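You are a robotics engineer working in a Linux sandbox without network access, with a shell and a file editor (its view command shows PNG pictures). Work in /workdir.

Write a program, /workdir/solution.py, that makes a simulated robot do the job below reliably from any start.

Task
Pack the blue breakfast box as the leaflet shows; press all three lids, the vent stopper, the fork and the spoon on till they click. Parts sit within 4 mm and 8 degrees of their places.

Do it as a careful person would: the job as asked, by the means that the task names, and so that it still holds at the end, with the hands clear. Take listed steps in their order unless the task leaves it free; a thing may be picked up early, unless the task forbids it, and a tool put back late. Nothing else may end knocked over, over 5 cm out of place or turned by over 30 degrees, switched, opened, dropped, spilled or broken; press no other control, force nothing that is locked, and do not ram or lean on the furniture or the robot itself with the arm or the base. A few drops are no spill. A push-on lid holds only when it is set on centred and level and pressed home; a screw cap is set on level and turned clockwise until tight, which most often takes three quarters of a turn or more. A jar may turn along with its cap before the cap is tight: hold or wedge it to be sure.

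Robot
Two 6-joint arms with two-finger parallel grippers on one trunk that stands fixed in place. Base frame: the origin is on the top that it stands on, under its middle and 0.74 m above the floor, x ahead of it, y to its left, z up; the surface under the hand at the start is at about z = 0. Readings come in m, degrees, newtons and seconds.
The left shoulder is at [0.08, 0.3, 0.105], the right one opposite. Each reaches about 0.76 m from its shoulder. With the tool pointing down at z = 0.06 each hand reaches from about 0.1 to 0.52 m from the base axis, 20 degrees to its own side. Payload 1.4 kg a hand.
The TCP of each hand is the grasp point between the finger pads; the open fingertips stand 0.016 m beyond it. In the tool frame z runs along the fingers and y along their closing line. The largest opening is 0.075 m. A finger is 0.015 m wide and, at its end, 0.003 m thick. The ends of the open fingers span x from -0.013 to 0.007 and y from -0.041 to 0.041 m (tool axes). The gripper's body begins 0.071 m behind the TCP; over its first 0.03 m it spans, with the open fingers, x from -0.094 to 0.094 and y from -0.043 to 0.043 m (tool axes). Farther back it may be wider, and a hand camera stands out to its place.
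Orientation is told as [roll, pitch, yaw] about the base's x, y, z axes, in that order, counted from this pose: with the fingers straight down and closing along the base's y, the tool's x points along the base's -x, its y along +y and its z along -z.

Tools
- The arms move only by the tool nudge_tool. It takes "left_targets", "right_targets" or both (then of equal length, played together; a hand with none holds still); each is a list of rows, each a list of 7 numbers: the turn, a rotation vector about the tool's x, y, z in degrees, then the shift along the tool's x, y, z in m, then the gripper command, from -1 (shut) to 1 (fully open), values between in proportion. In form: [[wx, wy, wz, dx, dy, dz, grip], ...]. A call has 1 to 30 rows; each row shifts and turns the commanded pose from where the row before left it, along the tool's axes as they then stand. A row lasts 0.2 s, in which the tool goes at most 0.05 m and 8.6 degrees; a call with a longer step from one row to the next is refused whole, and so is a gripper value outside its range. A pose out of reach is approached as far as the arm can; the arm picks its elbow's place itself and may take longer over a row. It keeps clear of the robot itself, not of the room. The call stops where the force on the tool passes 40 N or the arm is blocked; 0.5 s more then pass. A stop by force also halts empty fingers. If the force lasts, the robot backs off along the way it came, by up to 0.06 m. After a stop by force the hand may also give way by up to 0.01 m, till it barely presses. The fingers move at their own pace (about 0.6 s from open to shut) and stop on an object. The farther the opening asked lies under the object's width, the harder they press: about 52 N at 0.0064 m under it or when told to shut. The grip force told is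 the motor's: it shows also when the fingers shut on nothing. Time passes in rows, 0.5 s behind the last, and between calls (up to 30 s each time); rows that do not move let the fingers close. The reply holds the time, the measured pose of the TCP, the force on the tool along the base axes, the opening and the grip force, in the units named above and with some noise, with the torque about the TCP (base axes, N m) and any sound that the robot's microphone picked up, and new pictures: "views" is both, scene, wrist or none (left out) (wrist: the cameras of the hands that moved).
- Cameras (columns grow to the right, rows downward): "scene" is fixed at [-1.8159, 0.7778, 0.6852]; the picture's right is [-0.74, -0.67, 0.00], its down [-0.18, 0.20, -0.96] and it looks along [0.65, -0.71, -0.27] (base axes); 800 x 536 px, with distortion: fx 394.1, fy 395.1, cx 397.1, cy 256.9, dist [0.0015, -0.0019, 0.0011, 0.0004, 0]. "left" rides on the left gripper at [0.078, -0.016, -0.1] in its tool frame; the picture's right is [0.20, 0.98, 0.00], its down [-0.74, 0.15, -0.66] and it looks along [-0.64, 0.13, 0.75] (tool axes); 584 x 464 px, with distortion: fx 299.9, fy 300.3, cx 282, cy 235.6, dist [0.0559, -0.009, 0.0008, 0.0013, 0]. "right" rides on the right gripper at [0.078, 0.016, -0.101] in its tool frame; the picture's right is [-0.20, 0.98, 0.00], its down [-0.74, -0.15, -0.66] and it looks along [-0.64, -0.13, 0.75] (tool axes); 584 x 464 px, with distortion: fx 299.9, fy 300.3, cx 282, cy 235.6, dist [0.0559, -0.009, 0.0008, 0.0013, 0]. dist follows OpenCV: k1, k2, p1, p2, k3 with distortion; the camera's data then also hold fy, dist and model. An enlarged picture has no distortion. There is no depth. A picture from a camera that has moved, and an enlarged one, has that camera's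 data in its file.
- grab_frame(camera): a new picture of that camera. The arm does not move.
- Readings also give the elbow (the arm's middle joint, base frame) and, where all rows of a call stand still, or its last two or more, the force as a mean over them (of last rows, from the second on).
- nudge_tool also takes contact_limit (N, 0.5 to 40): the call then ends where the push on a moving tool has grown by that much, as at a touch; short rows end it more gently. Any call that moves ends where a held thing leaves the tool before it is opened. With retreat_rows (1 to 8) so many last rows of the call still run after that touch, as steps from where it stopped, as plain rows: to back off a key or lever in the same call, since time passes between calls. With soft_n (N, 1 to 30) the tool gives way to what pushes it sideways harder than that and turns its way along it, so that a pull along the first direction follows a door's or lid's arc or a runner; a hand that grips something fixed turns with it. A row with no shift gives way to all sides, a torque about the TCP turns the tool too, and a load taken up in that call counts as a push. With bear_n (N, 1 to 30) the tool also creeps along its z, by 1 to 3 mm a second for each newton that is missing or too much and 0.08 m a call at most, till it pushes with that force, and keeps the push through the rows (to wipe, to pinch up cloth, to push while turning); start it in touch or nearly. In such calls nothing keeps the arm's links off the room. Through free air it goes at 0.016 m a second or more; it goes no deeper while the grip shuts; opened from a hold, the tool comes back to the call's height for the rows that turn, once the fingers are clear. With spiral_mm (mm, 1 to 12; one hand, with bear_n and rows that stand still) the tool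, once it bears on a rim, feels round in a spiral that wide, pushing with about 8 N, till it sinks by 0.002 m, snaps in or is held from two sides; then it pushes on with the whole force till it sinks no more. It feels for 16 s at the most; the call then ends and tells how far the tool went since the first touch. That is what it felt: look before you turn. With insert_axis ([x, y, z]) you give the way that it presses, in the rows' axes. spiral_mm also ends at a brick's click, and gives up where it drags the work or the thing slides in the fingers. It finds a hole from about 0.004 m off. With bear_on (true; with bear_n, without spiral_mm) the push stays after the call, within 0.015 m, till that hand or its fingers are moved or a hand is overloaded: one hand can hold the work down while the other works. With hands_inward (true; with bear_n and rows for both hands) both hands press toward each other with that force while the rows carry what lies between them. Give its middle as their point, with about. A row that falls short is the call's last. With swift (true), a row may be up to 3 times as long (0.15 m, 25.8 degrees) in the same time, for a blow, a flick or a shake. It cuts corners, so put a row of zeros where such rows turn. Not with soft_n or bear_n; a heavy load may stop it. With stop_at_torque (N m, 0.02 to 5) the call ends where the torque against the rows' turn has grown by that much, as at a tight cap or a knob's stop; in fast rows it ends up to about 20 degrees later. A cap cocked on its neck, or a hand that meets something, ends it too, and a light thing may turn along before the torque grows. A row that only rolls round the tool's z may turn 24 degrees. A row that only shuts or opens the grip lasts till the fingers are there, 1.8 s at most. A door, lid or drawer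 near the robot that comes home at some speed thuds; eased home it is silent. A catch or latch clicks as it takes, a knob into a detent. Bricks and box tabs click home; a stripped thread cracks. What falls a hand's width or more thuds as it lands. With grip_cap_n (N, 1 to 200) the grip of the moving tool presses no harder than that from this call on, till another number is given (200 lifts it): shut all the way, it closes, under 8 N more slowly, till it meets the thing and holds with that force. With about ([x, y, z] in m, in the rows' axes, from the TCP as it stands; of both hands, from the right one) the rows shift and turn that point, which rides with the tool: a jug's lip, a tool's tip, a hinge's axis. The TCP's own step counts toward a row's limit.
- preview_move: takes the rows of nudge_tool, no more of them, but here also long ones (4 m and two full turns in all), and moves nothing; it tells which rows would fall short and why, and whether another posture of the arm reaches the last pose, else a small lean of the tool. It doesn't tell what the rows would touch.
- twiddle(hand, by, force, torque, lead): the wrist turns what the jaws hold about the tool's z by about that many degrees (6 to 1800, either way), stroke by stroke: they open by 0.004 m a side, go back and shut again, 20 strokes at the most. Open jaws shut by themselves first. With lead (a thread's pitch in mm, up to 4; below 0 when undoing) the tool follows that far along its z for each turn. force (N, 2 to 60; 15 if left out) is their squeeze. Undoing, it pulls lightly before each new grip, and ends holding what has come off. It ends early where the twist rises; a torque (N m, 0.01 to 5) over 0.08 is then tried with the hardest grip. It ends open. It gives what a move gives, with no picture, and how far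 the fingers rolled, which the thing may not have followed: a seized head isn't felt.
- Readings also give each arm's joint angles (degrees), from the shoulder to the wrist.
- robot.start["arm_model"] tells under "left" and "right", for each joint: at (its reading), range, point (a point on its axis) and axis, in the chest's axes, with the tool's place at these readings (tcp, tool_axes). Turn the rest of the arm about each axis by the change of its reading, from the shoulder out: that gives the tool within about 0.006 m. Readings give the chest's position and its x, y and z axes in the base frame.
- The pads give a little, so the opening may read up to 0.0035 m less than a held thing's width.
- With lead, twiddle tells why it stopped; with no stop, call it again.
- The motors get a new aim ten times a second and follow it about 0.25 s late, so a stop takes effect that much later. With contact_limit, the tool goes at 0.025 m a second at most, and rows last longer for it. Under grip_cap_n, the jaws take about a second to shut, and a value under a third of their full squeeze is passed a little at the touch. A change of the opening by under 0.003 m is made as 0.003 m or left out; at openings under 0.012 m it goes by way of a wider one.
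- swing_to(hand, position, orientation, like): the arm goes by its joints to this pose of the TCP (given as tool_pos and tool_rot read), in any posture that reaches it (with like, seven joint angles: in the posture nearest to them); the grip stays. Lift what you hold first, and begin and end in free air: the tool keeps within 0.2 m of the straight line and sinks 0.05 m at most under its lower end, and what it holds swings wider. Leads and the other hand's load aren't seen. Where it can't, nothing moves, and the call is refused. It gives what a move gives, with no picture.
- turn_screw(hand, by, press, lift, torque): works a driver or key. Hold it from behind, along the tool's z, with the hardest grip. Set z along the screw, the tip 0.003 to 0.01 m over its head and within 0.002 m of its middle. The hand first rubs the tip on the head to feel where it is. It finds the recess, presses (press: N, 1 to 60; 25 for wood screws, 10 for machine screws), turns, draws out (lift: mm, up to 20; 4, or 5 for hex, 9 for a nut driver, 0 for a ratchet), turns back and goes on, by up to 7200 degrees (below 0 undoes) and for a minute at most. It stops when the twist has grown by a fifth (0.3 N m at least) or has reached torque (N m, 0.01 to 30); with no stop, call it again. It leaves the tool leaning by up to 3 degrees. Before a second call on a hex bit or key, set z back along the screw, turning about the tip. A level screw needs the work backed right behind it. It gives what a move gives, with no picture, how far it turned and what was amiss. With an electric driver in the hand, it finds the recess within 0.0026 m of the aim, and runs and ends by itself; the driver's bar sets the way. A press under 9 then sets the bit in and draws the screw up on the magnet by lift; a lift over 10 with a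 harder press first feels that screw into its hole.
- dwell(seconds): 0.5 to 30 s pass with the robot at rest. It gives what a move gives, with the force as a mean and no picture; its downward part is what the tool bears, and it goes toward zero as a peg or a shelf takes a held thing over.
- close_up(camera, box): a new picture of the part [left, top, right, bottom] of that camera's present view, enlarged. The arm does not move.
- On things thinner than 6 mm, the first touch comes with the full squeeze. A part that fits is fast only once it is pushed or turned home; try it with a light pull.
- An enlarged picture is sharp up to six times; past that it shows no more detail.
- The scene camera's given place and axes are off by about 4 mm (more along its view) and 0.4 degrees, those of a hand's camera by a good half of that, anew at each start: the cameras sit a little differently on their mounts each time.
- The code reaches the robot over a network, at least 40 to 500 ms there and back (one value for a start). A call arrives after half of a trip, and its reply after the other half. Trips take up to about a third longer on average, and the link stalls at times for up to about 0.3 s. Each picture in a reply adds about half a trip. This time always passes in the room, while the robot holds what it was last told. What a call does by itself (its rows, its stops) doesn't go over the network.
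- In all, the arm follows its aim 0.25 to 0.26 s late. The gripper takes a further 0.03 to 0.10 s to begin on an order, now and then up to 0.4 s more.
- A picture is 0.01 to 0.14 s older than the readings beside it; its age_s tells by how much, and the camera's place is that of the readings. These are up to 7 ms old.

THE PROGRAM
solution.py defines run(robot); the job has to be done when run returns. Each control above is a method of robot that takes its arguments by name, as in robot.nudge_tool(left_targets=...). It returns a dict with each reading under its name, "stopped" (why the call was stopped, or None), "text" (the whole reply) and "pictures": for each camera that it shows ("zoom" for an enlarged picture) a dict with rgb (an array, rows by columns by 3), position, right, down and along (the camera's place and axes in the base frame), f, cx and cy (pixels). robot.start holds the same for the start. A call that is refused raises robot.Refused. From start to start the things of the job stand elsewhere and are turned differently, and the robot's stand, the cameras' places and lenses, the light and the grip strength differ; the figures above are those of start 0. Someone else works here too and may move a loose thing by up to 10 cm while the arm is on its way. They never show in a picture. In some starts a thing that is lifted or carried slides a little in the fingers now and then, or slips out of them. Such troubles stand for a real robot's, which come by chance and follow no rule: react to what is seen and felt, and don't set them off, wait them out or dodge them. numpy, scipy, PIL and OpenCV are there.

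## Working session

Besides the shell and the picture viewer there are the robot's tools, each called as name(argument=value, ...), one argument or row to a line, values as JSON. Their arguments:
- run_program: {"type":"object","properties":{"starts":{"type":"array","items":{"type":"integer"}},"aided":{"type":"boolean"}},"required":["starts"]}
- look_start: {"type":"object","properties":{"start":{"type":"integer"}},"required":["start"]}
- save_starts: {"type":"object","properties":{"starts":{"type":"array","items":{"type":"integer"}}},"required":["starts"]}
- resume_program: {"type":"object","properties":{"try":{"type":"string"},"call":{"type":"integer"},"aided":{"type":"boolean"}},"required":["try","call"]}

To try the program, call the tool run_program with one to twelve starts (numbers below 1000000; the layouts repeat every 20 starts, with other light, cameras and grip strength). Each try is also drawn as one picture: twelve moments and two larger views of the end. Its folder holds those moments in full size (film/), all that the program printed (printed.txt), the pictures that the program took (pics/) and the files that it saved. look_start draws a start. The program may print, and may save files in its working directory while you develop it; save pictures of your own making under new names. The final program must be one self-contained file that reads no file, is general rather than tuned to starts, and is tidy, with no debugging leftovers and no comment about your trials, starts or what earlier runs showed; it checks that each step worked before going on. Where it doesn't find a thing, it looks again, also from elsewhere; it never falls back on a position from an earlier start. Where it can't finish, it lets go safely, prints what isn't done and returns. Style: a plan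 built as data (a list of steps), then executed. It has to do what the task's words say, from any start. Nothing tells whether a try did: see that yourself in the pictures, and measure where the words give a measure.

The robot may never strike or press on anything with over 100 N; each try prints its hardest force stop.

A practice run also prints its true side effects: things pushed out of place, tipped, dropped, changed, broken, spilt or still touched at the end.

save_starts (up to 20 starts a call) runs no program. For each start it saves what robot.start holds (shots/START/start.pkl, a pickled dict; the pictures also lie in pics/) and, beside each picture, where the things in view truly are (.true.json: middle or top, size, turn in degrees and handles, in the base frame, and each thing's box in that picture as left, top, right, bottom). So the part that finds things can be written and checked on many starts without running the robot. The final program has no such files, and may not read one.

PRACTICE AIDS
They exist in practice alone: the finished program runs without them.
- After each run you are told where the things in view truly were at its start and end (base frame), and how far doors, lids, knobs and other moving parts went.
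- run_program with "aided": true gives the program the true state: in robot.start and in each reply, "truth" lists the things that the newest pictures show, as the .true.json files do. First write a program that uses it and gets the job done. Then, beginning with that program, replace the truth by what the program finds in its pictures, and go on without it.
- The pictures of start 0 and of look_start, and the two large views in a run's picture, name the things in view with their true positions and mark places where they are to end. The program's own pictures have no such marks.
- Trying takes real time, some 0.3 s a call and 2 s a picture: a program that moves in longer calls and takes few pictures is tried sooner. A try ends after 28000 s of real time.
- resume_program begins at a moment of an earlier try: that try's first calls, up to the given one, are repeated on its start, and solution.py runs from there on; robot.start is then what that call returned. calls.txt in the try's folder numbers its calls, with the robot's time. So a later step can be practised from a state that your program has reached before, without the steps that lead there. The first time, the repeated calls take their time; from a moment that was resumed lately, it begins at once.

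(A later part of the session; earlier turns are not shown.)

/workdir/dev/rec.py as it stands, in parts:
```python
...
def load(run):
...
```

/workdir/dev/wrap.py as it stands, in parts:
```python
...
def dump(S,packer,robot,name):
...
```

run_program(
  starts=[534,535,536,537,538,539,540,541,542,543,544,545],
)

```text
start 534: the program ran to its end; ended at 1071 s after 641 calls; force stops 0; side effects: none; picture: runs/156_start534/film.png
truly, at the start (base frame, m): blue breakfast box middle [0.245, -0.002, 0.028], turned -102.0 degrees; long divider middle [0.354, 0.178, 0.033], turned -90.0 degrees; short divider middle [0.209, 0.18, 0.033], turned 0.0 degrees; green dip pot middle [0.16, 0.422, 0.028], turned 93.0 degrees; red dip pot middle [0.184, 0.345, 0.028], turned -90.0 degrees; toasted sandwich middle [0.45, 0.311, 0.024], turned 117.0 degrees; toasted sandwich middle [0.376, 0.444, 0.024], turned -37.0 degrees; green pot lid middle [0.264, 0.26, 0.015], turned -90.0 degrees; red pot lid middle [0.078, 0.155, 0.005], turned 89.0 degrees; box lid middle [0.403, -0.346, 0.026], turned 12.0 degrees; orange vent stopper middle [0.131, -0.173, 0.019], turned 64.0 degrees; orange fork middle [0.171, -0.258, 0.023], turned -88.0 degrees; orange spoon middle [0.231, -0.256, 0.023], turned -88.0 degrees; grey packing board middle [0.294, 0.285, 0.013], turned -90.0 degrees; black packing board middle [0.282, -0.301, 0.009], turned -88.0 degrees; napkin middle [0.276, -0.57, 0.024], its own corners [[0.283, -0.585, 0.001], [0.339, -0.651, 0.005], [0.352, -0.579, 0.031], [0.157, -0.483, 0.003]], 23% lying open
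truly, at the end (base frame, m): blue breakfast box middle [0.246, 0.0, 0.028], turned -103.0 degrees; long divider middle [0.24, -0.021, 0.027], turned -103.0 degrees; toasted sandwich middle [0.228, 0.043, 0.02], turned -102.0 degrees; toasted sandwich middle [0.281, 0.032, 0.02], turned -102.0 degrees; box lid middle [0.246, 0.0, 0.064], turned -103.0 degrees; orange vent stopper middle [0.229, -0.072, 0.063], turned 170.0 degrees; orange fork middle [0.204, 0.01, 0.068], turned -103.0 degrees; orange spoon middle [0.288, -0.009, 0.068], turned -102.0 degrees; napkin middle [0.276, -0.57, 0.024], its own corners [[0.283, -0.585, 0.001], [0.339, -0.651, 0.005], [0.352, -0.579, 0.031], [0.157, -0.483, 0.003]], 23% lying open; black packing board middle [0.282, -0.301, 0.009], turned -88.0 degrees; grey packing board middle [0.294, 0.285, 0.013], turned -90.0 degrees

start 535: the program ran to its end; ended at 1216 s after 566 calls; force stops 0; side effects: none; picture: runs/156_start535/film.png
truly, at the start (base frame, m): blue breakfast box middle [0.327, 0.06, 0.028], turned -98.0 degrees; long divider middle [0.404, 0.228, 0.033], turned -90.0 degrees; green dip pot middle [0.453, 0.504, 0.023], turned 83.0 degrees; red dip pot middle [0.234, 0.395, 0.028], turned -90.0 degrees; toasted sandwich middle [0.474, 0.351, 0.026], turned -153.0 degrees; toasted sandwich middle [0.166, 0.138, 0.016], turned -100.0 degrees; green pot lid middle [0.314, 0.31, 0.015], turned -90.0 degrees; red pot lid middle [0.191, 0.28, 0.014], turned 141.0 degrees; box lid middle [0.404, -0.225, 0.026], turned -90.0 degrees; orange fork middle [0.234, -0.209, 0.023], turned -90.0 degrees; orange spoon middle [0.294, -0.208, 0.023], turned -90.0 degrees; grey packing board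 middle [0.344, 0.335, 0.013], turned -90.0 degrees; black packing board middle [0.344, -0.255, 0.009], turned -90.0 degrees; napkin middle [0.326, -0.52, 0.024], its own corners [[0.333, -0.535, 0.001], [0.389, -0.601, 0.005], [0.402, -0.529, 0.031], [0.207, -0.433, 0.003]], 23% lying open; leaflet middle [0.609, 0.019, 0.133], turned -91.0 degrees
truly, at the end (base frame, m): blue breakfast box middle [0.327, 0.063, 0.028], turned -98.0 degrees; long divider middle [0.324, 0.041, 0.027], turned -98.0 degrees; green dip pot middle [0.349, -0.001, 0.022], turned 71.0 degrees; toasted sandwich middle [0.305, 0.101, 0.02], turned 82.0 degrees; green pot lid middle [0.349, -0.001, 0.037], turned -82.0 degrees; box lid middle [0.327, 0.063, 0.064], turned -98.0 degrees; orange vent stopper middle [0.317, -0.011, 0.063], turned -166.0 degrees; orange fork middle [0.285, 0.069, 0.068], turned -97.0 degrees; orange spoon middle [0.37, 0.057, 0.068], turned -98.0 degrees; napkin middle [0.326, -0.52, 0.024], its own corners [[0.333, -0.535, 0.001], [0.389, -0.601, 0.005], [0.402, -0.529, 0.031], [0.207, -0.433, 0.003]], 23% lying open; grey packing board middle [0.344, 0.335, 0.013], turned -90.0 degrees; black packing board middle [0.344, -0.255, 0.009], turned -90.0 degrees

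start 536: the program ran to its end; ended at 1285 s after 585 calls; force stops 0; side effects: none; picture: runs/156_start536/film.png
truly, at the start (base frame, m): blue breakfast box middle [0.317, -0.078, 0.028], turned -104.0 degrees; long divider middle [0.404, 0.128, 0.033], turned -90.0 degrees; short divider middle [0.259, 0.13, 0.033], turned 0.0 degrees; green dip pot middle [0.175, 0.103, 0.023], turned -60.0 degrees; red dip pot middle [0.234, 0.295, 0.028], turned -90.0 degrees; toasted sandwich middle [0.394, 0.323, 0.026], turned 179.0 degrees; toasted sandwich middle [0.419, 0.218, 0.026], turned 0.0 degrees; green pot lid middle [0.314, 0.21, 0.015], turned -90.0 degrees; red pot lid middle [0.285, 0.391, 0.013], turned 1.0 degrees; box lid middle [0.404, -0.325, 0.026], turned -90.0 degrees; orange vent stopper middle [0.165, -0.237, 0.009], turned 89.0 degrees; orange fork middle [0.234, -0.309, 0.023], turned -90.0 degrees; orange spoon middle [0.294, -0.308, 0.023], turned -90.0 degrees; black packing board middle [0.344, -0.355, 0.009], turned -90.0 degrees; grey packing board middle [0.344, 0.235, 0.013], turned -90.0 degrees; leaflet middle [0.608, -0.072, 0.133], turned -87.0 degrees
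truly, at the end (base frame, m): blue breakfast box middle [0.316, -0.08, 0.028], turned -104.0 degrees; long divider middle [0.311, -0.1, 0.027], turned -104.0 degrees; toasted sandwich middle [0.299, -0.038, 0.02], turned 77.0 degrees; toasted sandwich middle [0.352, -0.048, 0.02], turned -104.0 degrees; box lid middle [0.316, -0.08, 0.064], turned -104.0 degrees; orange vent stopper middle [0.299, -0.152, 0.063], turned -11.0 degrees; orange fork middle [0.275, -0.069, 0.068], turned -103.0 degrees; orange spoon middle [0.358, -0.089, 0.068], turned -104.0 degrees; napkin middle [0.326, -0.62, 0.024], its own corners [[0.333, -0.635, 0.001], [0.389, -0.701, 0.005], [0.402, -0.629, 0.031], [0.207, -0.533, 0.003]], 23% lying open; black packing board middle [0.344, -0.355, 0.009], turned -90.0 degrees; grey packing board middle [0.344, 0.235, 0.013], turned -90.0 degrees

start 537: the program ran to its end; ended at 1026 s after 558 calls; force stops 0; side effects: none; picture: runs/156_start537/film.png
truly, at the start (base frame, m): blue breakfast box middle [0.295, -0.049, 0.028], turned -93.0 degrees; long divider middle [0.354, 0.128, 0.033], turned -90.0 degrees; short divider middle [0.209, 0.13, 0.033], turned 0.0 degrees; green dip pot middle [0.125, 0.207, 0.023], turned -12.0 degrees; red dip pot middle [0.184, 0.295, 0.028], turned -90.0 degrees; toasted sandwich middle [0.297, 0.404, 0.023], turned 118.0 degrees; toasted sandwich middle [0.09, 0.127, 0.016], turned -3.0 degrees; green pot lid middle [0.264, 0.21, 0.015], turned -90.0 degrees; red pot lid middle [0.186, 0.369, 0.015], turned 75.0 degrees; box lid middle [0.343, -0.299, 0.026], turned -92.0 degrees; orange fork middle [0.173, -0.277, 0.023], turned -92.0 degrees; orange spoon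 middle [0.233, -0.279, 0.023], turned -92.0 degrees; black packing board middle [0.282, -0.327, 0.009], turned -92.0 degrees; grey packing board middle [0.294, 0.235, 0.013], turned -90.0 degrees; leaflet middle [0.551, -0.073, 0.133], turned -89.0 degrees; napkin middle [0.276, -0.62, 0.024], its own corners [[0.283, -0.635, 0.001], [0.339, -0.701, 0.005], [0.352, -0.629, 0.031], [0.157, -0.533, 0.003]], 23% lying open
truly, at the end (base frame, m): blue breakfast box middle [0.295, -0.051, 0.028], turned -93.0 degrees; long divider middle [0.294, -0.073, 0.027], turned -93.0 degrees; toasted sandwich middle [0.27, -0.012, 0.02], turned -93.0 degrees; box lid middle [0.295, -0.051, 0.064], turned -93.0 degrees; orange vent stopper middle [0.292, -0.125, 0.063], turned 154.0 degrees; orange fork middle [0.252, -0.049, 0.068], turned -93.0 degrees; orange spoon middle [0.338, -0.053, 0.068], turned -92.0 degrees; napkin middle [0.276, -0.62, 0.024], its own corners [[0.283, -0.635, 0.001], [0.339, -0.701, 0.005], [0.352, -0.629, 0.031], [0.157, -0.533, 0.003]], 23% lying open; black packing board middle [0.282, -0.327, 0.009], turned -92.0 degrees; grey packing board middle [0.294, 0.235, 0.013], turned -90.0 degrees

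start 538: the program ran to its end; ended at 1023 s after 519 calls; force stops 0; side effects: lunch sandwich2 broken; picture: runs/156_start538/film.png
truly, at the start (base frame, m): blue breakfast box middle [0.337, -0.066, 0.028], turned -114.0 degrees; long divider middle [0.404, 0.128, 0.033], turned -90.0 degrees; short divider middle [0.259, 0.13, 0.033], turned 0.0 degrees; green dip pot middle [0.136, 0.159, 0.018], turned 177.0 degrees; red dip pot middle [0.234, 0.295, 0.028], turned -90.0 degrees; toasted sandwich middle [0.468, 0.38, 0.026], turned 16.0 degrees; toasted sandwich middle [0.419, 0.218, 0.026], turned 0.0 degrees; red pot lid middle [0.255, 0.363, 0.015], turned -40.0 degrees; box lid middle [0.404, -0.325, 0.026], turned -90.0 degrees; orange fork middle [0.234, -0.309, 0.023], turned -90.0 degrees; orange spoon middle [0.294, -0.308, 0.023], turned -90.0 degrees; black packing board middle [0.344, -0.355, 0.009], turned -90.0 degrees; grey packing board middle [0.344, 0.235, 0.013], turned -90.0 degrees; leaflet middle [0.603, -0.075, 0.133], turned -92.0 degrees; napkin middle [0.326, -0.62, 0.024], its own corners [[0.333, -0.635, 0.001], [0.389, -0.701, 0.005], [0.402, -0.629, 0.031], [0.207, -0.533, 0.003]], 23% lying open; toast triangle middle [0.365, -0.271, -0.235], turned 0.0 degrees
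truly, at the end (base frame, m): blue breakfast box middle [0.335, -0.066, 0.028], turned -114.0 degrees; long divider middle [0.327, -0.086, 0.027], turned -114.0 degrees; toasted sandwich middle [0.325, -0.022, 0.02], turned -114.0 degrees; toasted sandwich middle [0.375, -0.045, 0.02], turned -114.0 degrees; box lid middle [0.335, -0.066, 0.064], turned -114.0 degrees; orange vent stopper middle [0.306, -0.134, 0.063], turned 83.0 degrees; orange fork middle [0.296, -0.049, 0.068], turned -114.0 degrees; orange spoon middle [0.375, -0.083, 0.068], turned -114.0 degrees; napkin middle [0.326, -0.62, 0.024], its own corners [[0.333, -0.635, 0.001], [0.389, -0.701, 0.005], [0.402, -0.629, 0.031], [0.207, -0.533, 0.003]], 23% lying open; black packing board middle [0.344, -0.355, 0.009], turned -90.0 degrees; grey packing board middle [0.344, 0.235, 0.013], turned -90.0 degrees

start 539: the program ran to its end; ended at 1197 s after 570 calls; force stops 0; side effects: none; picture: runs/156_start539/film.png
truly, at the start (base frame, m): blue breakfast box middle [0.296, -0.055, 0.028], turned -79.0 degrees; long divider middle [0.404, 0.128, 0.033], turned -90.0 degrees; short divider middle [0.259, 0.13, 0.033], turned 0.0 degrees; green dip pot middle [0.406, 0.242, 0.028], turned -62.0 degrees; red dip pot middle [0.234, 0.295, 0.028], turned -90.0 degrees; toasted sandwich middle [0.434, 0.345, 0.026], turned 129.0 degrees; toasted sandwich middle [0.268, 0.378, 0.026], turned 150.0 degrees; green pot lid middle [0.314, 0.21, 0.015], turned -90.0 degrees; red pot lid middle [0.503, 0.238, 0.013], turned -25.0 degrees; box lid middle [0.394, -0.314, 0.026], turned -92.0 degrees; orange vent stopper middle [0.154, -0.143, 0.009], turned 83.0 degrees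; orange fork middle [0.225, -0.29, 0.023], turned -92.0 degrees; orange spoon middle [0.285, -0.292, 0.023], turned -92.0 degrees; grey packing board middle [0.344, 0.235, 0.013], turned -90.0 degrees; black packing board middle [0.333, -0.341, 0.009], turned -92.0 degrees; leaflet middle [0.596, -0.06, 0.133], turned -90.0 degrees
truly, at the end (base frame, m): blue breakfast box middle [0.295, -0.059, 0.028], turned -80.0 degrees; long divider middle [0.299, -0.081, 0.027], turned -80.0 degrees; green dip pot middle [0.335, -0.111, 0.022], turned 9.0 degrees; toasted sandwich middle [0.262, -0.029, 0.02], turned 102.0 degrees; toasted sandwich middle [0.315, -0.018, 0.02], turned 101.0 degrees; red pot lid middle [0.275, -0.121, 0.037], turned -29.0 degrees; box lid middle [0.295, -0.059, 0.064], turned -80.0 degrees; orange vent stopper middle [0.308, -0.132, 0.063], turned -144.0 degrees; orange fork middle [0.253, -0.067, 0.068], turned -80.0 degrees; orange spoon middle [0.337, -0.051, 0.068], turned -80.0 degrees; napkin middle [0.326, -0.62, 0.024], its own corners [[0.333, -0.635, 0.001], [0.389, -0.701, 0.005], [0.402, -0.629, 0.031], [0.207, -0.533, 0.003]], 23% lying open; black packing board middle [0.333, -0.341, 0.009], turned -92.0 degrees; grey packing board middle [0.344, 0.235, 0.013], turned -90.0 degrees

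start 540: the program ran to its end; ended at 941 s after 527 calls; force stops 0; side effects: none; picture: runs/156_start540/film.png
truly, at the start (base frame, m): blue breakfast box middle [0.306, -0.043, 0.028], turned -97.0 degrees; long divider middle [0.404, 0.128, 0.033], turned -90.0 degrees; short divider middle [0.259, 0.13, 0.033], turned 0.0 degrees; green dip pot middle [0.135, 0.151, 0.018], turned -166.0 degrees; red dip pot middle [0.234, 0.295, 0.028], turned -90.0 degrees; toasted sandwich middle [0.501, 0.359, 0.024], turned -55.0 degrees; toasted sandwich middle [0.173, 0.007, 0.016], turned -111.0 degrees; red pot lid middle [0.291, 0.379, 0.015], turned -117.0 degrees; box lid middle [0.461, -0.399, 0.026], turned -171.0 degrees; orange fork middle [0.234, -0.309, 0.023], turned -90.0 degrees; orange spoon middle [0.294, -0.308, 0.023], turned -90.0 degrees; black packing board middle [0.344, -0.355, 0.009], turned -90.0 degrees; grey packing board middle [0.344, 0.235, 0.013], turned -90.0 degrees; leaflet middle [0.609, -0.066, 0.133], turned -91.0 degrees; napkin middle [0.326, -0.62, 0.024], its own corners [[0.333, -0.635, 0.001], [0.389, -0.701, 0.005], [0.402, -0.629, 0.031], [0.207, -0.533, 0.003]], 23% lying open
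truly, at the end (base frame, m): blue breakfast box middle [0.306, -0.043, 0.028], turned -97.0 degrees; long divider middle [0.303, -0.064, 0.027], turned -97.0 degrees; toasted sandwich middle [0.283, -0.002, 0.02], turned 83.0 degrees; red pot lid middle [0.268, -0.097, 0.037], turned 116.0 degrees; box lid middle [0.306, -0.043, 0.064], turned -97.0 degrees; orange vent stopper middle [0.297, -0.116, 0.063], turned 25.0 degrees; orange fork middle [0.264, -0.037, 0.068], turned -97.0 degrees; orange spoon middle [0.349, -0.048, 0.068], turned -97.0 degrees; napkin middle [0.326, -0.62, 0.024], its own corners [[0.333, -0.635, 0.001], [0.389, -0.701, 0.005], [0.402, -0.629, 0.031], [0.207, -0.533, 0.003]], 23% lying open; black packing board middle [0.344, -0.355, 0.009], turned -90.0 degrees; grey packing board middle [0.344, 0.235, 0.013], turned -90.0 degrees

start 541: the program ran to its end; ended at 1153 s after 602 calls; force stops 0; side effects: none; picture: runs/156_start541/film.png
truly, at the start (base frame, m): blue breakfast box middle [0.326, 0.015, 0.028], turned -97.0 degrees; long divider middle [0.404, 0.228, 0.033], turned -90.0 degrees; green dip pot middle [0.24, 0.146, 0.021], turned -1.0 degrees; red dip pot middle [0.234, 0.395, 0.028], turned -90.0 degrees; toasted sandwich middle [0.159, 0.455, 0.016], turned -91.0 degrees; toasted sandwich middle [0.519, 0.322, 0.021], turned -109.0 degrees; green pot lid middle [0.314, 0.31, 0.015], turned -90.0 degrees; red pot lid middle [0.144, 0.194, 0.005], turned 165.0 degrees; box lid middle [0.404, -0.225, 0.026], turned -90.0 degrees; orange fork middle [0.234, -0.209, 0.023], turned -90.0 degrees; orange spoon middle [0.294, -0.208, 0.023], turned -90.0 degrees; grey packing board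 middle [0.344, 0.335, 0.013], turned -90.0 degrees; black packing board middle [0.344, -0.255, 0.009], turned -90.0 degrees; napkin middle [0.326, -0.52, 0.024], its own corners [[0.333, -0.535, 0.001], [0.389, -0.601, 0.005], [0.402, -0.529, 0.031], [0.207, -0.433, 0.003]], 23% lying open; leaflet middle [0.596, 0.04, 0.133], turned -90.0 degrees
truly, at the end (base frame, m): blue breakfast box middle [0.325, 0.014, 0.028], turned -97.0 degrees; long divider middle [0.323, -0.008, 0.027], turned -97.0 degrees; toasted sandwich middle [0.304, 0.055, 0.02], turned 83.0 degrees; green pot lid middle [0.348, -0.047, 0.037], turned -83.0 degrees; box lid middle [0.325, 0.014, 0.064], turned -97.0 degrees; orange vent stopper middle [0.317, -0.06, 0.063], turned -52.0 degrees; orange fork middle [0.283, 0.019, 0.068], turned -97.0 degrees; orange spoon middle [0.368, 0.009, 0.068], turned -96.0 degrees; napkin middle [0.326, -0.52, 0.024], its own corners [[0.333, -0.535, 0.001], [0.389, -0.601, 0.005], [0.402, -0.529, 0.031], [0.207, -0.433, 0.003]], 23% lying open; grey packing board middle [0.344, 0.335, 0.013], turned -90.0 degrees; black packing board middle [0.344, -0.255, 0.009], turned -90.0 degrees

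start 542: the program ran to its end; ended at 1215 s after 561 calls; force stops 0; side effects: none; picture: runs/156_start542/film.png
truly, at the start (base frame, m): blue breakfast box middle [0.327, -0.044, 0.028], turned -98.0 degrees; long divider middle [0.404, 0.128, 0.033], turned -90.0 degrees; short divider middle [0.259, 0.13, 0.033], turned 0.0 degrees; green dip pot middle [0.151, 0.164, 0.018], turned 115.0 degrees; red dip pot middle [0.234, 0.295, 0.028], turned -90.0 degrees; toasted sandwich middle [0.34, 0.293, 0.026], turned 19.0 degrees; toasted sandwich middle [0.181, 0.005, 0.016], turned -160.0 degrees; red pot lid middle [0.332, 0.384, 0.015], turned -77.0 degrees; box lid middle [0.381, -0.314, 0.026], turned -94.0 degrees; orange fork middle [0.212, -0.285, 0.023], turned -94.0 degrees; orange spoon middle [0.272, -0.289, 0.023], turned -94.0 degrees; grey packing board middle [0.344, 0.235, 0.013], turned -90.0 degrees; black packing board middle [0.319, -0.339, 0.009], turned -94.0 degrees; leaflet middle [0.6, -0.051, 0.133], turned -90.0 degrees; napkin middle [0.326, -0.62, 0.024], its own corners [[0.333, -0.635, 0.001], [0.389, -0.701, 0.005], [0.402, -0.629, 0.031], [0.207, -0.533, 0.003]], 23% lying open
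truly, at the end (base frame, m): blue breakfast box middle [0.325, -0.052, 0.028], turned -98.0 degrees; long divider middle [0.322, -0.073, 0.027], turned -98.0 degrees; toasted sandwich middle [0.304, -0.011, 0.02], turned -98.0 degrees; red pot lid middle [0.287, -0.103, 0.037], turned 166.0 degrees; box lid middle [0.325, -0.052, 0.064], turned -98.0 degrees; orange vent stopper middle [0.315, -0.125, 0.063], turned -88.0 degrees; orange fork middle [0.283, -0.045, 0.068], turned -98.0 degrees; orange spoon middle [0.368, -0.057, 0.068], turned -98.0 degrees; napkin middle [0.326, -0.62, 0.024], its own corners [[0.333, -0.635, 0.001], [0.389, -0.701, 0.005], [0.402, -0.629, 0.031], [0.207, -0.533, 0.003]], 23% lying open; black packing board middle [0.319, -0.339, 0.009], turned -94.0 degrees; grey packing board middle [0.344, 0.235, 0.013], turned -90.0 degrees

start 543: the program ran to its end; ended at 1207 s after 564 calls; force stops 0; side effects: none; picture: runs/156_start543/film.png
truly, at the start (base frame, m): blue breakfast box middle [0.281, -0.025, 0.028], turned -107.0 degrees; long divider middle [0.354, 0.178, 0.033], turned -90.0 degrees; short divider middle [0.209, 0.18, 0.033], turned 0.0 degrees; green dip pot middle [0.382, 0.473, 0.021], turned 175.0 degrees; red dip pot middle [0.184, 0.345, 0.028], turned -90.0 degrees; toasted sandwich middle [0.405, 0.367, 0.026], turned -7.0 degrees; toasted sandwich middle [0.373, 0.291, 0.026], turned -170.0 degrees; green pot lid middle [0.264, 0.26, 0.015], turned -90.0 degrees; red pot lid middle [0.131, 0.182, 0.012], turned 78.0 degrees; box lid middle [0.342, -0.275, 0.026], turned -88.0 degrees; orange fork middle [0.172, -0.264, 0.023], turned -88.0 degrees; orange spoon middle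 [0.232, -0.262, 0.023], turned -88.0 degrees; grey packing board middle [0.294, 0.285, 0.013], turned -90.0 degrees; black packing board middle [0.283, -0.307, 0.009], turned -88.0 degrees; leaflet middle [0.566, -0.034, 0.133], turned -91.0 degrees; napkin middle [0.276, -0.57, 0.024], its own corners [[0.283, -0.585, 0.001], [0.339, -0.651, 0.005], [0.352, -0.579, 0.031], [0.157, -0.483, 0.003]], 23% lying open
truly, at the end (base frame, m): blue breakfast box middle [0.281, -0.026, 0.028], turned -107.0 degrees; long divider middle [0.274, -0.046, 0.027], turned -107.0 degrees; green dip pot middle [0.293, -0.09, 0.022], turned -100.0 degrees; toasted sandwich middle [0.266, 0.019, 0.02], turned -107.0 degrees; toasted sandwich middle [0.319, 0.001, 0.02], turned -106.0 degrees; box lid middle [0.281, -0.026, 0.064], turned -107.0 degrees; orange vent stopper middle [0.26, -0.097, 0.063], turned -41.0 degrees; orange fork middle [0.24, -0.013, 0.068], turned -106.0 degrees; orange spoon middle [0.323, -0.038, 0.068], turned -107.0 degrees; napkin middle [0.276, -0.57, 0.024], its own corners [[0.283, -0.585, 0.001], [0.339, -0.651, 0.005], [0.352, -0.579, 0.031], [0.157, -0.483, 0.003]], 23% lying open; black packing board middle [0.283, -0.307, 0.009], turned -88.0 degrees; grey packing board middle [0.294, 0.285, 0.013], turned -90.0 degrees

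start 544: the program ran to its end; ended at 1135 s after 621 calls; force stops 0; side effects: none; picture: runs/156_start544/film.png
truly, at the start (base frame, m): blue breakfast box middle [0.322, 0.031, 0.028], turned -73.0 degrees; long divider middle [0.404, 0.228, 0.033], turned -90.0 degrees; short divider middle [0.259, 0.23, 0.033], turned 0.0 degrees; green dip pot middle [0.233, 0.189, 0.028], turned -86.0 degrees; red dip pot middle [0.234, 0.395, 0.028], turned -90.0 degrees; toasted sandwich middle [0.451, 0.381, 0.026], turned -62.0 degrees; toasted sandwich middle [0.306, 0.483, 0.026], turned -41.0 degrees; green pot lid middle [0.314, 0.31, 0.015], turned -90.0 degrees; red pot lid middle [0.019, 0.147, 0.005], turned 150.0 degrees; box lid middle [0.404, -0.225, 0.026], turned -90.0 degrees; orange vent stopper middle [0.446, -0.073, 0.009], turned -44.0 degrees; orange fork middle [0.234, -0.209, 0.023], turned -90.0 degrees; orange spoon middle [0.294, -0.208, 0.023], turned -90.0 degrees; grey packing board middle [0.344, 0.335, 0.013], turned -90.0 degrees; black packing board middle [0.344, -0.255, 0.009], turned -90.0 degrees; napkin middle [0.326, -0.52, 0.024], its own corners [[0.333, -0.535, 0.001], [0.389, -0.601, 0.005], [0.402, -0.529, 0.031], [0.207, -0.433, 0.003]], 23% lying open
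truly, at the end (base frame, m): blue breakfast box middle [0.322, 0.031, 0.028], turned -73.0 degrees; long divider middle [0.329, 0.01, 0.027], turned -73.0 degrees; toasted sandwich middle [0.337, 0.075, 0.02], turned 108.0 degrees; toasted sandwich middle [0.285, 0.059, 0.02], turned -72.0 degrees; green pot lid middle [0.368, -0.015, 0.037], turned 168.0 degrees; box lid middle [0.322, 0.031, 0.064], turned -73.0 degrees; orange vent stopper middle [0.344, -0.04, 0.063], turned 171.0 degrees; orange fork middle [0.281, 0.018, 0.068], turned -73.0 degrees; orange spoon middle [0.363, 0.044, 0.068], turned -73.0 degrees; napkin middle [0.326, -0.52, 0.024], its own corners [[0.333, -0.535, 0.001], [0.389, -0.601, 0.005], [0.402, -0.529, 0.031], [0.207, -0.433, 0.003]], 23% lying open; grey packing board middle [0.344, 0.335, 0.013], turned -90.0 degrees; black packing board middle [0.344, -0.255, 0.009], turned -90.0 degrees

start 545: the program ran to its end; ended at 1074 s after 520 calls; force stops 0; side effects: none; picture: runs/156_start545/film.png
truly, at the start (base frame, m): blue breakfast box middle [0.341, -0.057, 0.028], turned -98.0 degrees; long divider middle [0.404, 0.128, 0.033], turned -90.0 degrees; short divider middle [0.259, 0.13, 0.033], turned 0.0 degrees; green dip pot middle [0.385, 0.295, 0.028], turned -43.0 degrees; red dip pot middle [0.234, 0.295, 0.028], turned -90.0 degrees; toasted sandwich middle [0.484, 0.338, 0.026], turned 50.0 degrees; toasted sandwich middle [0.334, 0.4, 0.023], turned -78.0 degrees; green pot lid middle [0.314, 0.21, 0.015], turned -90.0 degrees; red pot lid middle [0.134, 0.182, 0.005], turned -126.0 degrees; box lid middle [0.378, -0.319, 0.026], turned -88.0 degrees; orange vent stopper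 middle [0.186, -0.492, 0.019], turned 122.0 degrees; orange fork middle [0.207, -0.31, 0.023], turned -88.0 degrees; orange spoon middle [0.267, -0.307, 0.023], turned -88.0 degrees; grey packing board middle [0.344, 0.235, 0.013], turned -90.0 degrees; black packing board middle [0.319, -0.352, 0.009], turned -88.0 degrees; leaflet middle [0.607, -0.068, 0.133], turned -87.0 degrees
truly, at the end (base frame, m): blue breakfast box middle [0.343, -0.058, 0.028], turned -98.0 degrees; long divider middle [0.34, -0.08, 0.027], turned -98.0 degrees; green dip pot middle [0.365, -0.12, 0.022], turned 56.0 degrees; toasted sandwich middle [0.375, -0.025, 0.02], turned -98.0 degrees; toasted sandwich middle [0.321, -0.019, 0.02], turned 83.0 degrees; box lid middle [0.343, -0.058, 0.064], turned -98.0 degrees; orange vent stopper middle [0.332, -0.131, 0.063], turned 160.0 degrees; orange fork middle [0.3, -0.052, 0.068], turned -98.0 degrees; orange spoon middle [0.385, -0.064, 0.068], turned -98.0 degrees; napkin middle [0.326, -0.62, 0.024], its own corners [[0.333, -0.635, 0.001], [0.389, -0.701, 0.005], [0.402, -0.629, 0.031], [0.207, -0.533, 0.003]], 23% lying open; black packing board middle [0.319, -0.352, 0.009], turned -88.0 degrees; grey packing board middle [0.344, 0.235, 0.013], turned -90.0 degrees
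```

```bash
cd /workdir; ./sm runs/156_* 2>&1 | cut -c1-260; grep -n "STEP" runs/156_start538/log.txt | sed -n 7,12p
```

```text
== 156_start534 
#192 the arm fell short;#222 red pot lid (left, 4.7, relay, 10, 10);#340 first sandwich (left, 4.9, relay, 27, 30);#449 box lid (right, 8.2, relay, 10, 10);
   
== 156_start535 
#145 the fingers did not get round the green pot;#177 red pot lid (left, 6.2, relay, 8, 30);#405 stopper (left, 9, relay, 16, 30);
   
== 156_start536 
#223 green pot lid (left, 3.9, relay, 0, 0);#418 the stopper is not where it was;#423 found [152.9 -147.1 -2.3] 15.8;#434 stopper (right, 8.4, relay, 30, 16);
   
== 156_start537 
#119 the red pot is not where it was;#124 found [224.9 277.9 10 ] 0.000907;#167 green pot (left, 7, relay, 18, 20);
   
== 156_start538 
#216 green pot lid (left, 3.9, relay, 0, 0);#395 stopper (right, 8.5, relay, 16, 30);
   
== 156_start539 
#143 green pot (left, 4.1, relay, 0, 0);#251 green pot lid (left, 4.3, relay, 0, 0);#401 the hand is empty;#405 found [388.2 -312.1 10 ] 0.00254;
   
== 156_start540 
#222 the green pot lid is not where it was;#226 found [239.7 253.4 10 ] 0.000581;#270 first sandwich (left, 3.5, relay, 15, 20);
   
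== 156_start541 
#145 green pot (right, 13.3, relay, 0, 0);#184 green pot (left, 11.2, relay, 50, 40);#343 first sandwich (left, 8.2, relay, 17, 20);
   
== 156_start542 
#255 green pot lid (left, 4, relay, 0, 0);
   
== 156_start543 
#154 green pot (left, 12.4, relay, 0, 0);#174 green pot (left, 10.9, relay, 45, 45);#357 the second sandwich is not where it was;#361 found [373.6 236.8 10 ] 0.000368;
   
== 156_start544 
#278 red pot lid (right, 11.5, relay, 20, 20);
   
== 156_start545 
#117 the red pot is not where it was;#121 found [231.4 216.8 10 ] 0.00124;#155 green pot (left, 3.9, relay, 0, 0);#248 green pot lid (left, 3.8, relay, 0, 0);
   
364:#272/78 STEP first sandwich
409:#304/87 STEP second sandwich
461:#340/98 STEP red pot lid
466:#342/99 STEP green pot lid
471:#344/100 STEP first sandwich
476:#346/101 STEP box lid
```

```bash
cd /workdir && awk '/STEP first sandwich/&&!a{a=1} /STEP red pot lid/&&a{exit} a' runs/156_start538/log.txt | sed -E 's/  +/ /g; s/\[ /[/g; s/-0\.0/0/g; s/\.0\b//g; s/([0-9])\. /\1 /g; s/([0-9])\.\]/\1]/g' | grep -v "watcher\|sight box" | cut -c1-170
```

```text
#272/78 STEP first sandwich
#272/78 carry first sandwich ('left', 2, '', 10, 10)
 .273 r n16 [166.2 -530.4 215.3] F [1 -1 0] w74.8 g0 
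 .274 l n11 [467.3 379.6 107 ] F [0 0 1] w74.8 g0 
#275/79 sight first sandwich [0 0.1 0.3 0.8 1.2 -0.1] m0.91 s260
 .276 l n5 grip=2 [466.2 379.6 69 ] F [-5 -1 -2] w56 g0 
#277/80 sight first sandwich [0 0 -0.2 0.5 -0.7 0.2] m0.87 s251
 .278 l n2 cont=15 [467.1 380.5 61.2] F [3 1 2] w56 g0 
 .279 l n3 cont=15 [468.2 380.3 48.3] F [0 -1 1] w56 g0 
#279/80 down 0.559 [0.1 0 -0.1 -0.8 0.1 -0.4] [0 0 0]
 .280 l n1 [468.1 380.2 47.6] F [0 1 0] w39.2 g2 
 .281 l n1 [468.1 380.2 47.6] F [0 -1 0] w39.2 g3 
 .282 l n20 [468.6 378.9 60.3] F [-2 -0 -2] w39.2 g4 
 .283 l n4 [468.1 378.4 106.6] F [-5 0 -3] w39.2 g3 
 .284 l n28 [330.1 -20.4 112.3] F [-1 1 -0] w39.2 g3 
 .286 r n16 [252.7 -201.7 185.1] F [-2 2 -3] w74.8 g0 
 .287 l n1 [329.6 -20.3 111.8] F [0 1 -1] w39.2 g3 
#289/82 held first sandwich [0 0.5 0.1 -0.6 -0.2 0.6] m0.89 s340
#289/82 at est(-38.6 -24.6 86.7 0.1)
 .290 l n3 cont=15 [327.4 -19.3 98.3] F [1 -2 -0] w39.2 g3 
 .291 l n9 cont=15 [325.1 -19.8 55.7] F [2 -0 1] w39.2 g3 
#293/84 held first sandwich [0 -0.6 0 -0.3 0 -0.3] m0.97 s188
#293/84 at est(-39.7 -28.7 30.9 -0.2)
 .294 l n1 cont=15 [325.4 -23.3 51 ] F [-4 6 -2] w39.2 g3 
 .295 l n1 cont=15 [325.4 -23.7 49.8] F [-1 0 -0] w39.2 g3 
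 .296 l n1 cont=15 [324.4 -22.2 44.8] F [3 -2 1] w39.2 g3 
#298/86 held first sandwich [0 -0.6 0 -0.2 0 -0.1] m0.98 s164
#298/86 at est(-37.5 -28.3 19.8 0.3)
#298/86 down 1.69 -0.65 -0.661
 .299 l n1 [325.2 -22.9 45 ] F [-1 0 1] w46 g0 
 .300 l n6 [327 -22.3 105.3] F [-3 4 -2] w46 g0 
 .302 r n16 [171 -530.4 218.1] F [-1 2 -2] w74.8 g0 
 .303 l n7 [275.6 -23 163.1] F [2 -6 1] w75.2 g0 
#304/87 sight first sandwich [-0.1 -0.1 0 1.2 -2 0.1] m1.00 s277
#304/87 seated [0.1 0 0 1.5 0.5 0.1] est(-36 -26.5 20.6 0)
#304/87 STEP second sandwich
#304/87 carry second sandwich ('left', 4.1, '', 20, 20)
 .305 l n21 [418.3 218.3 108.8] F [-2 1 -1] w75.2 g0 
#306/88 sight second sandwich [0 0 0.2 1.2 -1.3 0.4] m0.94 s204
 .307 l n6 grip=2 [417.4 217.5 67.7] F [2 -0 1] w54 g0 
#308/89 sight second sandwich [0.1 0.1 -0.1 0.6 0.3 -0.1] m0.94 s239
 .309 l n2 cont=15 [417.9 216.6 60.1] F [-5 2 -1] w56.8 g0 
 .310 l n3 cont=15 [418 217.1 48 ] F [-0 -0 2] w56 g0 
#310/89 down 0.25 [0.1 -0.1 -0.2 0.1 -0.1 -0.3] [0 0 0]
 .311 l n1 [418.6 217.1 47.5] F [0 -0 0] w36.4 g7 
 .312 l n1 [418.7 217 47.5] F [-0 1 1] w33.6 g9 
 .313 l n20 [418.2 217.3 61.5] F [-1 -0 -1] w37.6 g2 
 .314 l n4 [417.6 216.5 106.8] F [-2 1 -2] w37.6 g2 
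 .316 l n33 [375.5 -37.4 111.6] F [-4 3 -3] w37.6 g2 
 .317 r n13 [319.6 -247.8 212.7] F [2 -1 2] w74.8 g0 
 .318 l n1 [375.6 -37.5 111.7] F [-2 3 -0] w37.6 g2 
#320/91 held second sandwich [-0.1 -0.5 0.2 -0.5 -0.2 1.4] m0.95 s315
#320/91 at est(-39.5 26.4 86.1 0.2)
 .321 l n3 cont=15 [376.2 -40.3 98.7] F [3 -3 0] w37.6 g2 
 .322 l n9 cont=15 [375.1 -40.3 55.1] F [2 -2 -0] w37.6 g2 
#324/93 held second sandwich [0 0.2 0 -0.1 0 -0.3] m1.00 s170
#324/93 at est(-39.1 26.1 29.2 0.1)
 .325 l n1 cont=15 [374.4 -42.9 53.4] F [-6 5 -2] w37.6 g2 
 .326 l n1 cont=15 [375.6 -42.8 50.5] F [-0 0 0] w37.6 g2 
 .327 l n1 cont=15 [375.1 -42.2 46.1] F [5 -5 0] w37.6 g2 
#329/95 held second sandwich [0 0 0 -0.1 0 -0.1] m1.00 s145
#329/95 at est(-35.2 26.4 20.2 -0.3)
#329/95 down 2.6 -0.315 -0.29
 .330 l n1 [375.1 -42.5 45.8] F [1 -1 1] w45.6 g0 
 .331 l n6 [376.2 -41.1 105.8] F [-5 3 -2] w45.6 g0 
 .333 l n22 [165.6 530.8 216.9] F [1 -1 -0] w45.6 g0 
 .334 r n14 [318.5 -10.1 149 ] F [-0 -4 -2] w74.8 g0 
#335/96 sight second sandwich [-0.1 -0.1 -0.5 -0.5 -0.1 0.1] m0.47 s279
#335/96 seated [0.1 0 -0.5 2.5 -1 0.1] est(-35 26 20.6 -0.5)
 .336 r n27 [403 -110.2 149.8] F [5 1 3] w74.8 g0 
#337/97 sight second sandwich [0 0.1 1.3 1.5 0.2 -0.4] m0.80 s170
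#337/97 seated [-0.1 0 1.3 1.7 0.2 -0.4] est(-35.8 27.3 20.1 1.3)
 .339 r n23 [272.9 -36.3 207.8] F [1 3 0] w74.8 g0 
#340/98 sight second sandwich [0 0 -0.5 -0.8 0.7 -0.6] m0.88 s174
#340/98 seated [0 0 -0.5 1.4 -0.8 -0.6] est(-36.1 26.2 19.9 -0.5)
```

```bash
cd /workdir && cat dev/squeeze.py; ./py - <<'EOF'
import rec
st,C=rec.load('/workdir/runs/156_start538')
for i in list(range(275,283))+list(range(304,314)):
    n,k,r=C[i]
    if n=='nudge_tool':
        rows=k.get('left_targets') or k.get('right_targets')
        print(i+1,len(rows),'cmd %.1f'%((rows[-1][6]+1)*37.5),{a:b for a,b in k.items() if 'targets' not in a},'t',r['t'],r['left_width'],r['left_gripper_force'],r['stopped'], '|',r['text'][:0])
print(C[310][2]['text'])
EOF
```

```text
import sys,rec,glob,os,numpy as np,pickle
out=pickle.load(open('/tmp/sq.pkl','rb')) if os.path.exists('/tmp/sq.pkl') else {}
for run in sorted(glob.glob('/workdir/runs/1[5-9][0-9]_*')):
    if run in out or not os.path.exists(run+'/calls.pkl'): continue
    try: st,calls=rec.load(run)
    except Exception as e: continue
    cap={}; seqs=[]; cur={}
    for i,(n,k,r) in enumerate(calls,1):
        if n!='nudge_tool' or not isinstance(r,dict): continue
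        h='left' if 'left_targets' in k else 'right'
        if 'grip_cap_n' in k: cap[h]=k['grip_cap_n']
        rows=np.array(k[h+'_targets'])
        if cap.get(h)==2 and rows[-1,6]<-0.035:
            if h not in cur: cur[h]=[]; seqs.append(cur[h])
            cur[h].append((i,len(rows),r['t'],r[h+'_width']*1000,r[h+'_gripper_force'],r[h+'_ft_force'][2],r['stopped'],r[h+'_tool_pos'][2]*1000))
        else: cur.pop(h,None)
    out[run]=seqs
pickle.dump(out,open('/tmp/sq.pkl','wb'))
for run,seqs in out.items():
    for s in seqs:
        if len(s)<3: continue
        t=[];last=None
        for i,n,tt,w,g,fz,st,z in s:
            if last is None or abs(w-last)>0.5: t.append(f'{i-s[0][0]}:{w:.1f}/{g:.0f}'+('!' if st and 'left the' in st else ''))
            last=w
        print(os.path.basename(run),s[0][0],f'max{max(x[4] for x in s):.0f}',' '.join(t),f'end{len(s)}')
276 5 cmd 56.0 {'grip_cap_n': 2} t 564.5 0.056 0.1 None | 
278 2 cmd 56.0 {'contact_limit': 15} t 566.0 0.056 0.1 None | 
279 3 cmd 56.0 {'contact_limit': 15} t 567.3 0.056 0.1 None | 
280 1 cmd 0.0 {} t 569.5 0.0392 2.2 None | 
281 1 cmd 0.0 {} t 570.4 0.0392 3.4 None | 
282 20 cmd 36.0 {} t 575.1 0.0392 3.6 None | 
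283 4 cmd 36.0 {} t 576.5 0.0392 2.6 None | 
305 21 cmd 75.0 {} t 621.9 0.0752 0.1 None | 
307 6 cmd 56.0 {'grip_cap_n': 2} t 624.1 0.054 0.0 None | 
309 2 cmd 56.0 {'contact_limit': 15} t 626.1 0.0568 0.1 None | 
310 3 cmd 56.0 {'contact_limit': 15} t 627.4 0.056 0.0 None | 
311 1 cmd 0.0 {} t 629.8 0.0364 6.8 None | 
312 1 cmd 0.0 {} t 631.1 0.0336 8.6 None | 
313 20 cmd 36.0 {} t 635.8 0.0376 2.0 None | 
314 4 cmd 36.0 {} t 637.3 0.0376 1.8 None | 
t: 629.8
left_tool_pos: [0.4186, 0.2171, 0.0475]
left_tool_rot: [0.1, -19.5, 0.8]
left_ft_force: [0.2, -0.3, 0.5]
left_mean force: [-0.96, 0.22, 0.14]
left_torque: [0.01, 0.01, 0.01]
left_width: 0.0364
left_gripper_force: 6.8
left_joint angles: [13.6, 15.1, 0.0, 105.0, 41.0, 94.9, 13.6]
left_elbow: [0.1461, 0.279, 0.3601]
right_tool_pos: [0.1709, -0.5314, 0.2182]
right_tool_rot: [0.1, -14.1, -64.6]
right_ft_force: [0.8, 0.7, -0.2]
right_mean force: [-0.08, 0.96, -0.63]
right_torque: [0.0, -0.04, 0.03]
right_width: 0.0748
right_gripper_force: 0.0
right_joint angles: [-64.4, -2.9, 0.0, 84.9, 83.9, 90.0, 0.1]
right_elbow: [0.063, -0.3061, 0.3689]
left joints allow a turn about the tool's z of: [140.0, -100.0]
chest position: [0.0002, -0.0001, 0.1051]
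chest axes: [[1.0, 0.0, 0.0], [0.0, 1.0, 0.0], [0.0, 0.0, 1.0]]
```

```bash
cd /workdir && ./py squeeze.py | cut -c1-150 | tail -75; ./py - <<'EOF'
import pickle,numpy as np,glob,os
out=pickle.load(open('/tmp/sq.pkl','rb'))
print(len(out),[os.path.basename(k)[:3] for k in out][::12])
import collections
F=collections.Counter()
for run,seqs in out.items():
    for s in seqs:
        if len(s)>=2: F[(round(s[0][3]/0.8)*0.8, )]+=1
print(sorted((round(k[0],1),v) for k,v in F.items()))
print([ (os.path.basename(run),s[0][0],[(round(x[3],1),x[4]) for x in s[:3]]) for run,seqs in out.items() for s in seqs if len(s)>=2 and (max(x[4] for x in s[:2])>4.5 or min(x[3] for x in s[:2])<37.5) and s[1][3]>20])
EOF
ls runs | cut -c1-3 | uniq -c | tail -22 | tr '\n' ' '; ls runs/14[0-4]_*/calls.pkl | wc -l
```

```text
150_start510 299 max3 0:39.6/3 end11
150_start510 332 max3 0:40.0/3 end12
150_start511 278 max4 0:39.8/4 end11
150_start511 314 max12 0:40.9/12 1:38.1/3 end11
150_start512 271 max3 0:38.6/3 end12
150_start512 304 max3 0:38.6/3 end11
150_start513 242 max3 0:39.5/3 end11
150_start513 277 max5 0:41.0/2 1:37.0/5 end11
150_start514 305 max2 0:39.5/2 end9
150_start514 326 max6 0:38.9/6 1:38.1/3 end11
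150_start514 357 max9 0:39.6/6 1:38.7/2 16:36.8/9 end11
150_start515 276 max3 0:38.7/3 end11
150_start515 307 max3 0:38.7/2 end11
150_start516 297 max5 0:38.6/5 end12
150_start516 329 max3 0:39.0/3 end11
150_start517 361 max4 0:38.9/3 end12
150_start517 406 max4 0:38.9/3 end12
150_start518 300 max3 0:39.5/3 end11
150_start518 333 max6 0:39.5/6 1:37.2/4 end4
150_start518 353 max10 0:40.3/10 1:37.8/3 3:35.3/0! 4:0.0/2 5:36.1/0 end6
150_start518 379 max8 0:40.3/8 1:38.1/3 end12
150_start519 340 max2 0:39.5/2 end11
150_start519 373 max3 0:42.3/1 1:38.7/3 end11
150_start520 259 max3 0:38.9/3 end9
150_start520 280 max3 0:38.9/2 end11
150_start520 316 max4 0:38.0/3 end11
150_start521 348 max6 0:40.3/6 end8
150_start521 372 max3 0:39.4/3 end11
150_start521 416 max14 0:41.3/14 1:38.2/4 end12
151_start511 309 max7 0:39.8/7 1:38.8/3 end6
151_start511 334 max3 0:39.6/3 end12
151_start511 364 max14 0:39.5/14 1:37.5/4 end4
151_start511 380 max3 0:39.6/3 end6
151_start511 416 max7 0:39.6/7 1:38.8/3 end7
151_start511 455 max3 0:39.5/3 end11
151_start516 568 max4 0:40.2/4 end11
151_start516 599 max4 0:42.9/1 1:38.2/4 end11
156_start534 360 max2 0:40.9/2 end9
156_start534 381 max3 0:39.4/3 end11
156_start534 417 max6 0:40.2/6 1:39.4/3 end11
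156_start535 270 max5 0:38.9/5 end11
156_start535 301 max6 0:38.5/6 1:37.8/4 end4
156_start535 321 max4 0:40.3/4 end11
156_start536 292 max4 0:38.0/4 end11
156_start536 332 max11 0:39.7/11 1:38.2/4 end11
156_start537 326 max3 0:38.9/3 end12
156_start537 363 max4 0:38.2/3 end12
156_start538 280 max4 0:39.2/2 end11
156_start538 311 max9 0:36.4/7 1:33.6/9 2:37.6/2 end12
156_start539 322 max4 0:40.5/1 1:37.0/4 end11
156_start539 359 max5 0:37.8/5 end11
156_start540 279 max3 0:39.4/3 end7
156_start540 294 max3 0:38.4/2 end12
156_start540 331 max4 0:37.1/4 end11
156_start541 352 max14 0:40.9/4 6:38.4/14 end7
156_start541 379 max2 0:40.3/1 end12
156_start541 412 max9 0:39.0/9 1:37.8/3 end12
156_start542 330 max9 0:40.3/9 1:38.1/3 end11
156_start542 365 max3 0:38.1/3 end12
156_start543 330 max6 0:37.7/4 end11
156_start543 378 max4 0:39.8/4 end12
156_start544 400 max3 0:38.7/3 end12
156_start544 443 max2 0:40.5/2 end12
156_start545 308 max4 0:38.1/4 end12
156_start545 344 max4 0:38.1/4 end12
33 ['150', '151', '156']
[(36.0, 1), (36.8, 1), (37.6, 2), (38.4, 14), (39.2, 20), (40.0, 27), (40.8, 26), (41.6, 11), (42.4, 2), (43.2, 4), (44.0, 1)]
[('150_start511', 314, [(40.9, 11.7), (38.1, 3.4), (38.1, 3.4)]), ('150_start513', 277, [(41.0, 1.6), (37.0, 4.8), (37.0, 4.9)]), ('150_start514', 326, [(38.9, 6.2), (38.1, 3.3), (38.1, 2.4)]), ('150_start514', 357, [(39.6, 6.0), (38.7, 2.4), (38.7, 2.5)]), ('150_start516', 297, [(38.6, 4.9), (38.2, 4.2), (38.2, 3.2)]), ('150_start518', 333, [(39.5, 6.4), (37.2, 4.1), (37.2, 4.1)]), ('150_start518', 353, [(40.3, 10.3), (37.8, 3.4), (37.8, 3.3)]), ('150_start518', 379, [(40.3, 8.4), (38.1, 3.1), (38.1, 3.5)]), ('150_start521', 348, [(40.3, 6.2), (39.8, 3.9), (39.8, 3.2)]), ('150_start521', 416, [(41.3, 14.2), (38.2, 3.9), (38.2, 3.8)]), ('151_start511',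 309, [(39.8, 6.9), (38.8, 3.4), (38.8, 3.1)]), ('151_start511', 364, [(39.5, 14.3), (37.5, 4.1), (37.4, 4.6)]), ('151_start511', 416, [(39.6, 6.9), (38.8, 2.9), (38.8, 3.4)]), ('156_start534', 417, [(40.2, 6.4), (39.4, 2.7), (39.3, 2.2)]), ('156_start535', 270, [(38.9, 5.1), (38.5, 2.8), (38.5, 2.9)]), ('156_start535', 301, [(38.5, 5.9), (37.8, 3.5), (37.8, 3.3)]), ('156_start536', 332, [(39.7, 10.7), (38.2, 4.5), (38.0, 4.3)]), ('156_start538', 311, [(36.4, 6.8), (33.6, 8.6), (37.6, 2.0)]), ('156_start539', 322, [(40.5, 1.4), (37.0, 3.7), (37.0, 3.6)]), ('156_start539', 359, [(37.8, 4.7), (37.3, 3.4), (37.3, 3.1)]), ('156_start540', 331, [(37.1, 4.1), (37.4, 3.6), (37.1, 3.9)]), ('156_start541', 412, [(39.0, 9.0), (37.8, 2.6), (37.8, 2.8)]), ('156_start542', 330, [(40.3, 8.7), (38.1, 2.6), (38.1, 2.9)]), ('156_start543', 330, [(37.7, 4.2), (37.7, 5.1), (37.7, 5.6)])]
      1 125       1 126       1 127       1 128       1 129       1 130      12 131      12 132      12 143      12 144       1 145       1 146       1 147       1 148       1 149      12 150       6 151      12 152       1 153       1 154       1 155      12 156 24
```

```bash
cd /workdir && ./py - <<'EOF'
import rec,glob,os,numpy as np,pickle,collections
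rows_=[]
for run in sorted(glob.glob('/workdir/runs/1[0-9][0-9]_*')):
    if not os.path.exists(run+'/calls.pkl'): continue
    try: st,calls=rec.load(run)
    except Exception as e: continue
    cap={}; prev={}; pt=0
    N=[(i,k,r) for i,(n,k,r) in enumerate(calls,1) if n=='nudge_tool' and isinstance(r,dict)]
    for j,(i,k,r) in enumerate(N):
        h='left' if 'left_targets' in k else 'right'
        if 'grip_cap_n' in k: cap[h]=k['grip_cap_n']
        R=np.array(k[h+'_targets']); cmd=(R[-1,6]+1)*37.5
        if cap.get(h,200)<8 and cmd<42 and prev.get(h,75)>43 and j+2<len(N):
            rows_.append((os.path.basename(run),i,cap[h],round(cmd),round(prev[h]),round(r['t']-N[j-1][2]['t'],1),[(round(x[2][h+'_width']*1000,1),x[2][h+'_gripper_force']) for x in N[j:j+3]]))
        prev[h]=cmd
print(len(rows_),collections.Counter((r[2],r[3]) for r in rows_))
for r in rows_:
    if r[3]>0 or min(w for w,_ in r[6][:2])<36.9 and r[6][1][0]>15: print(r)
W=np.array([[w for w,_ in r[6][:2]] for r in rows_ if r[2]==2 and r[3]==0]); W=W[W[:,1]>15]
print(len(W)); print(np.histogram(W[:,1],np.arange(33,46))); 
pickle.dump(rows_,open('/tmp/clasps.pkl','wb'))
EOF
grep -l . runs/1*/printed.txt | wc -l; ls -d runs/0[6-9]* runs/1[0-2]* | wc -l; ls runs/*/calls.pkl | wc -l
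```

```text
315 Counter({(2, 0): 306, (2, 38): 9})
('102_start249', 321, 2, 38, 56, 1.8, [(40.6, 2.2), (40.6, 1.9), (56.4, 0.1)])
('102_start249', 325, 2, 38, 56, 1.7, [(40.3, 4.2), (40.0, 2.8), (55.9, 0.1)])
('102_start249', 329, 2, 38, 56, 1.7, [(39.8, 3.5), (39.5, 2.1), (39.5, 2.2)])
('102_start249', 359, 2, 38, 46, 1.7, [(38.2, 3.8), (38.2, 3.5), (38.2, 3.8)])
('102_start249', 377, 2, 38, 56, 1.8, [(40.3, 2.2), (40.3, 1.7), (56.2, 0.0)])
('102_start249', 381, 2, 38, 56, 1.8, [(39.8, 3.2), (39.8, 3.0), (39.8, 2.3)])
('102_start250', 304, 2, 38, 56, 1.7, [(38.7, 3.2), (38.5, 2.5), (38.5, 2.8)])
('102_start250', 334, 2, 38, 56, 1.6, [(40.0, 1.7), (40.0, 2.2), (56.1, 0.0)])
('102_start250', 338, 2, 38, 56, 1.9, [(38.1, 3.9), (38.1, 3.8), (38.1, 3.1)])
('132_start253', 257, 2, 0, 56, 1.7, [(41.3, 0.4), (36.4, 4.6), (36.4, 5.5)])
('143_start371', 317, 2, 0, 56, 2.1, [(41.3, 1.6), (35.9, 5.5), (35.9, 5.9)])
('156_start538', 311, 2, 0, 56, 2.4, [(36.4, 6.8), (33.6, 8.6), (37.6, 2.0)])
306
(array([ 1,  0,  1,  1, 41, 77, 61, 76, 30, 11,  7,  0]), array([33, 34, 35, 36, 37, 38, 39, 40, 41, 42, 43, 44, 45]))
44
148
248
```

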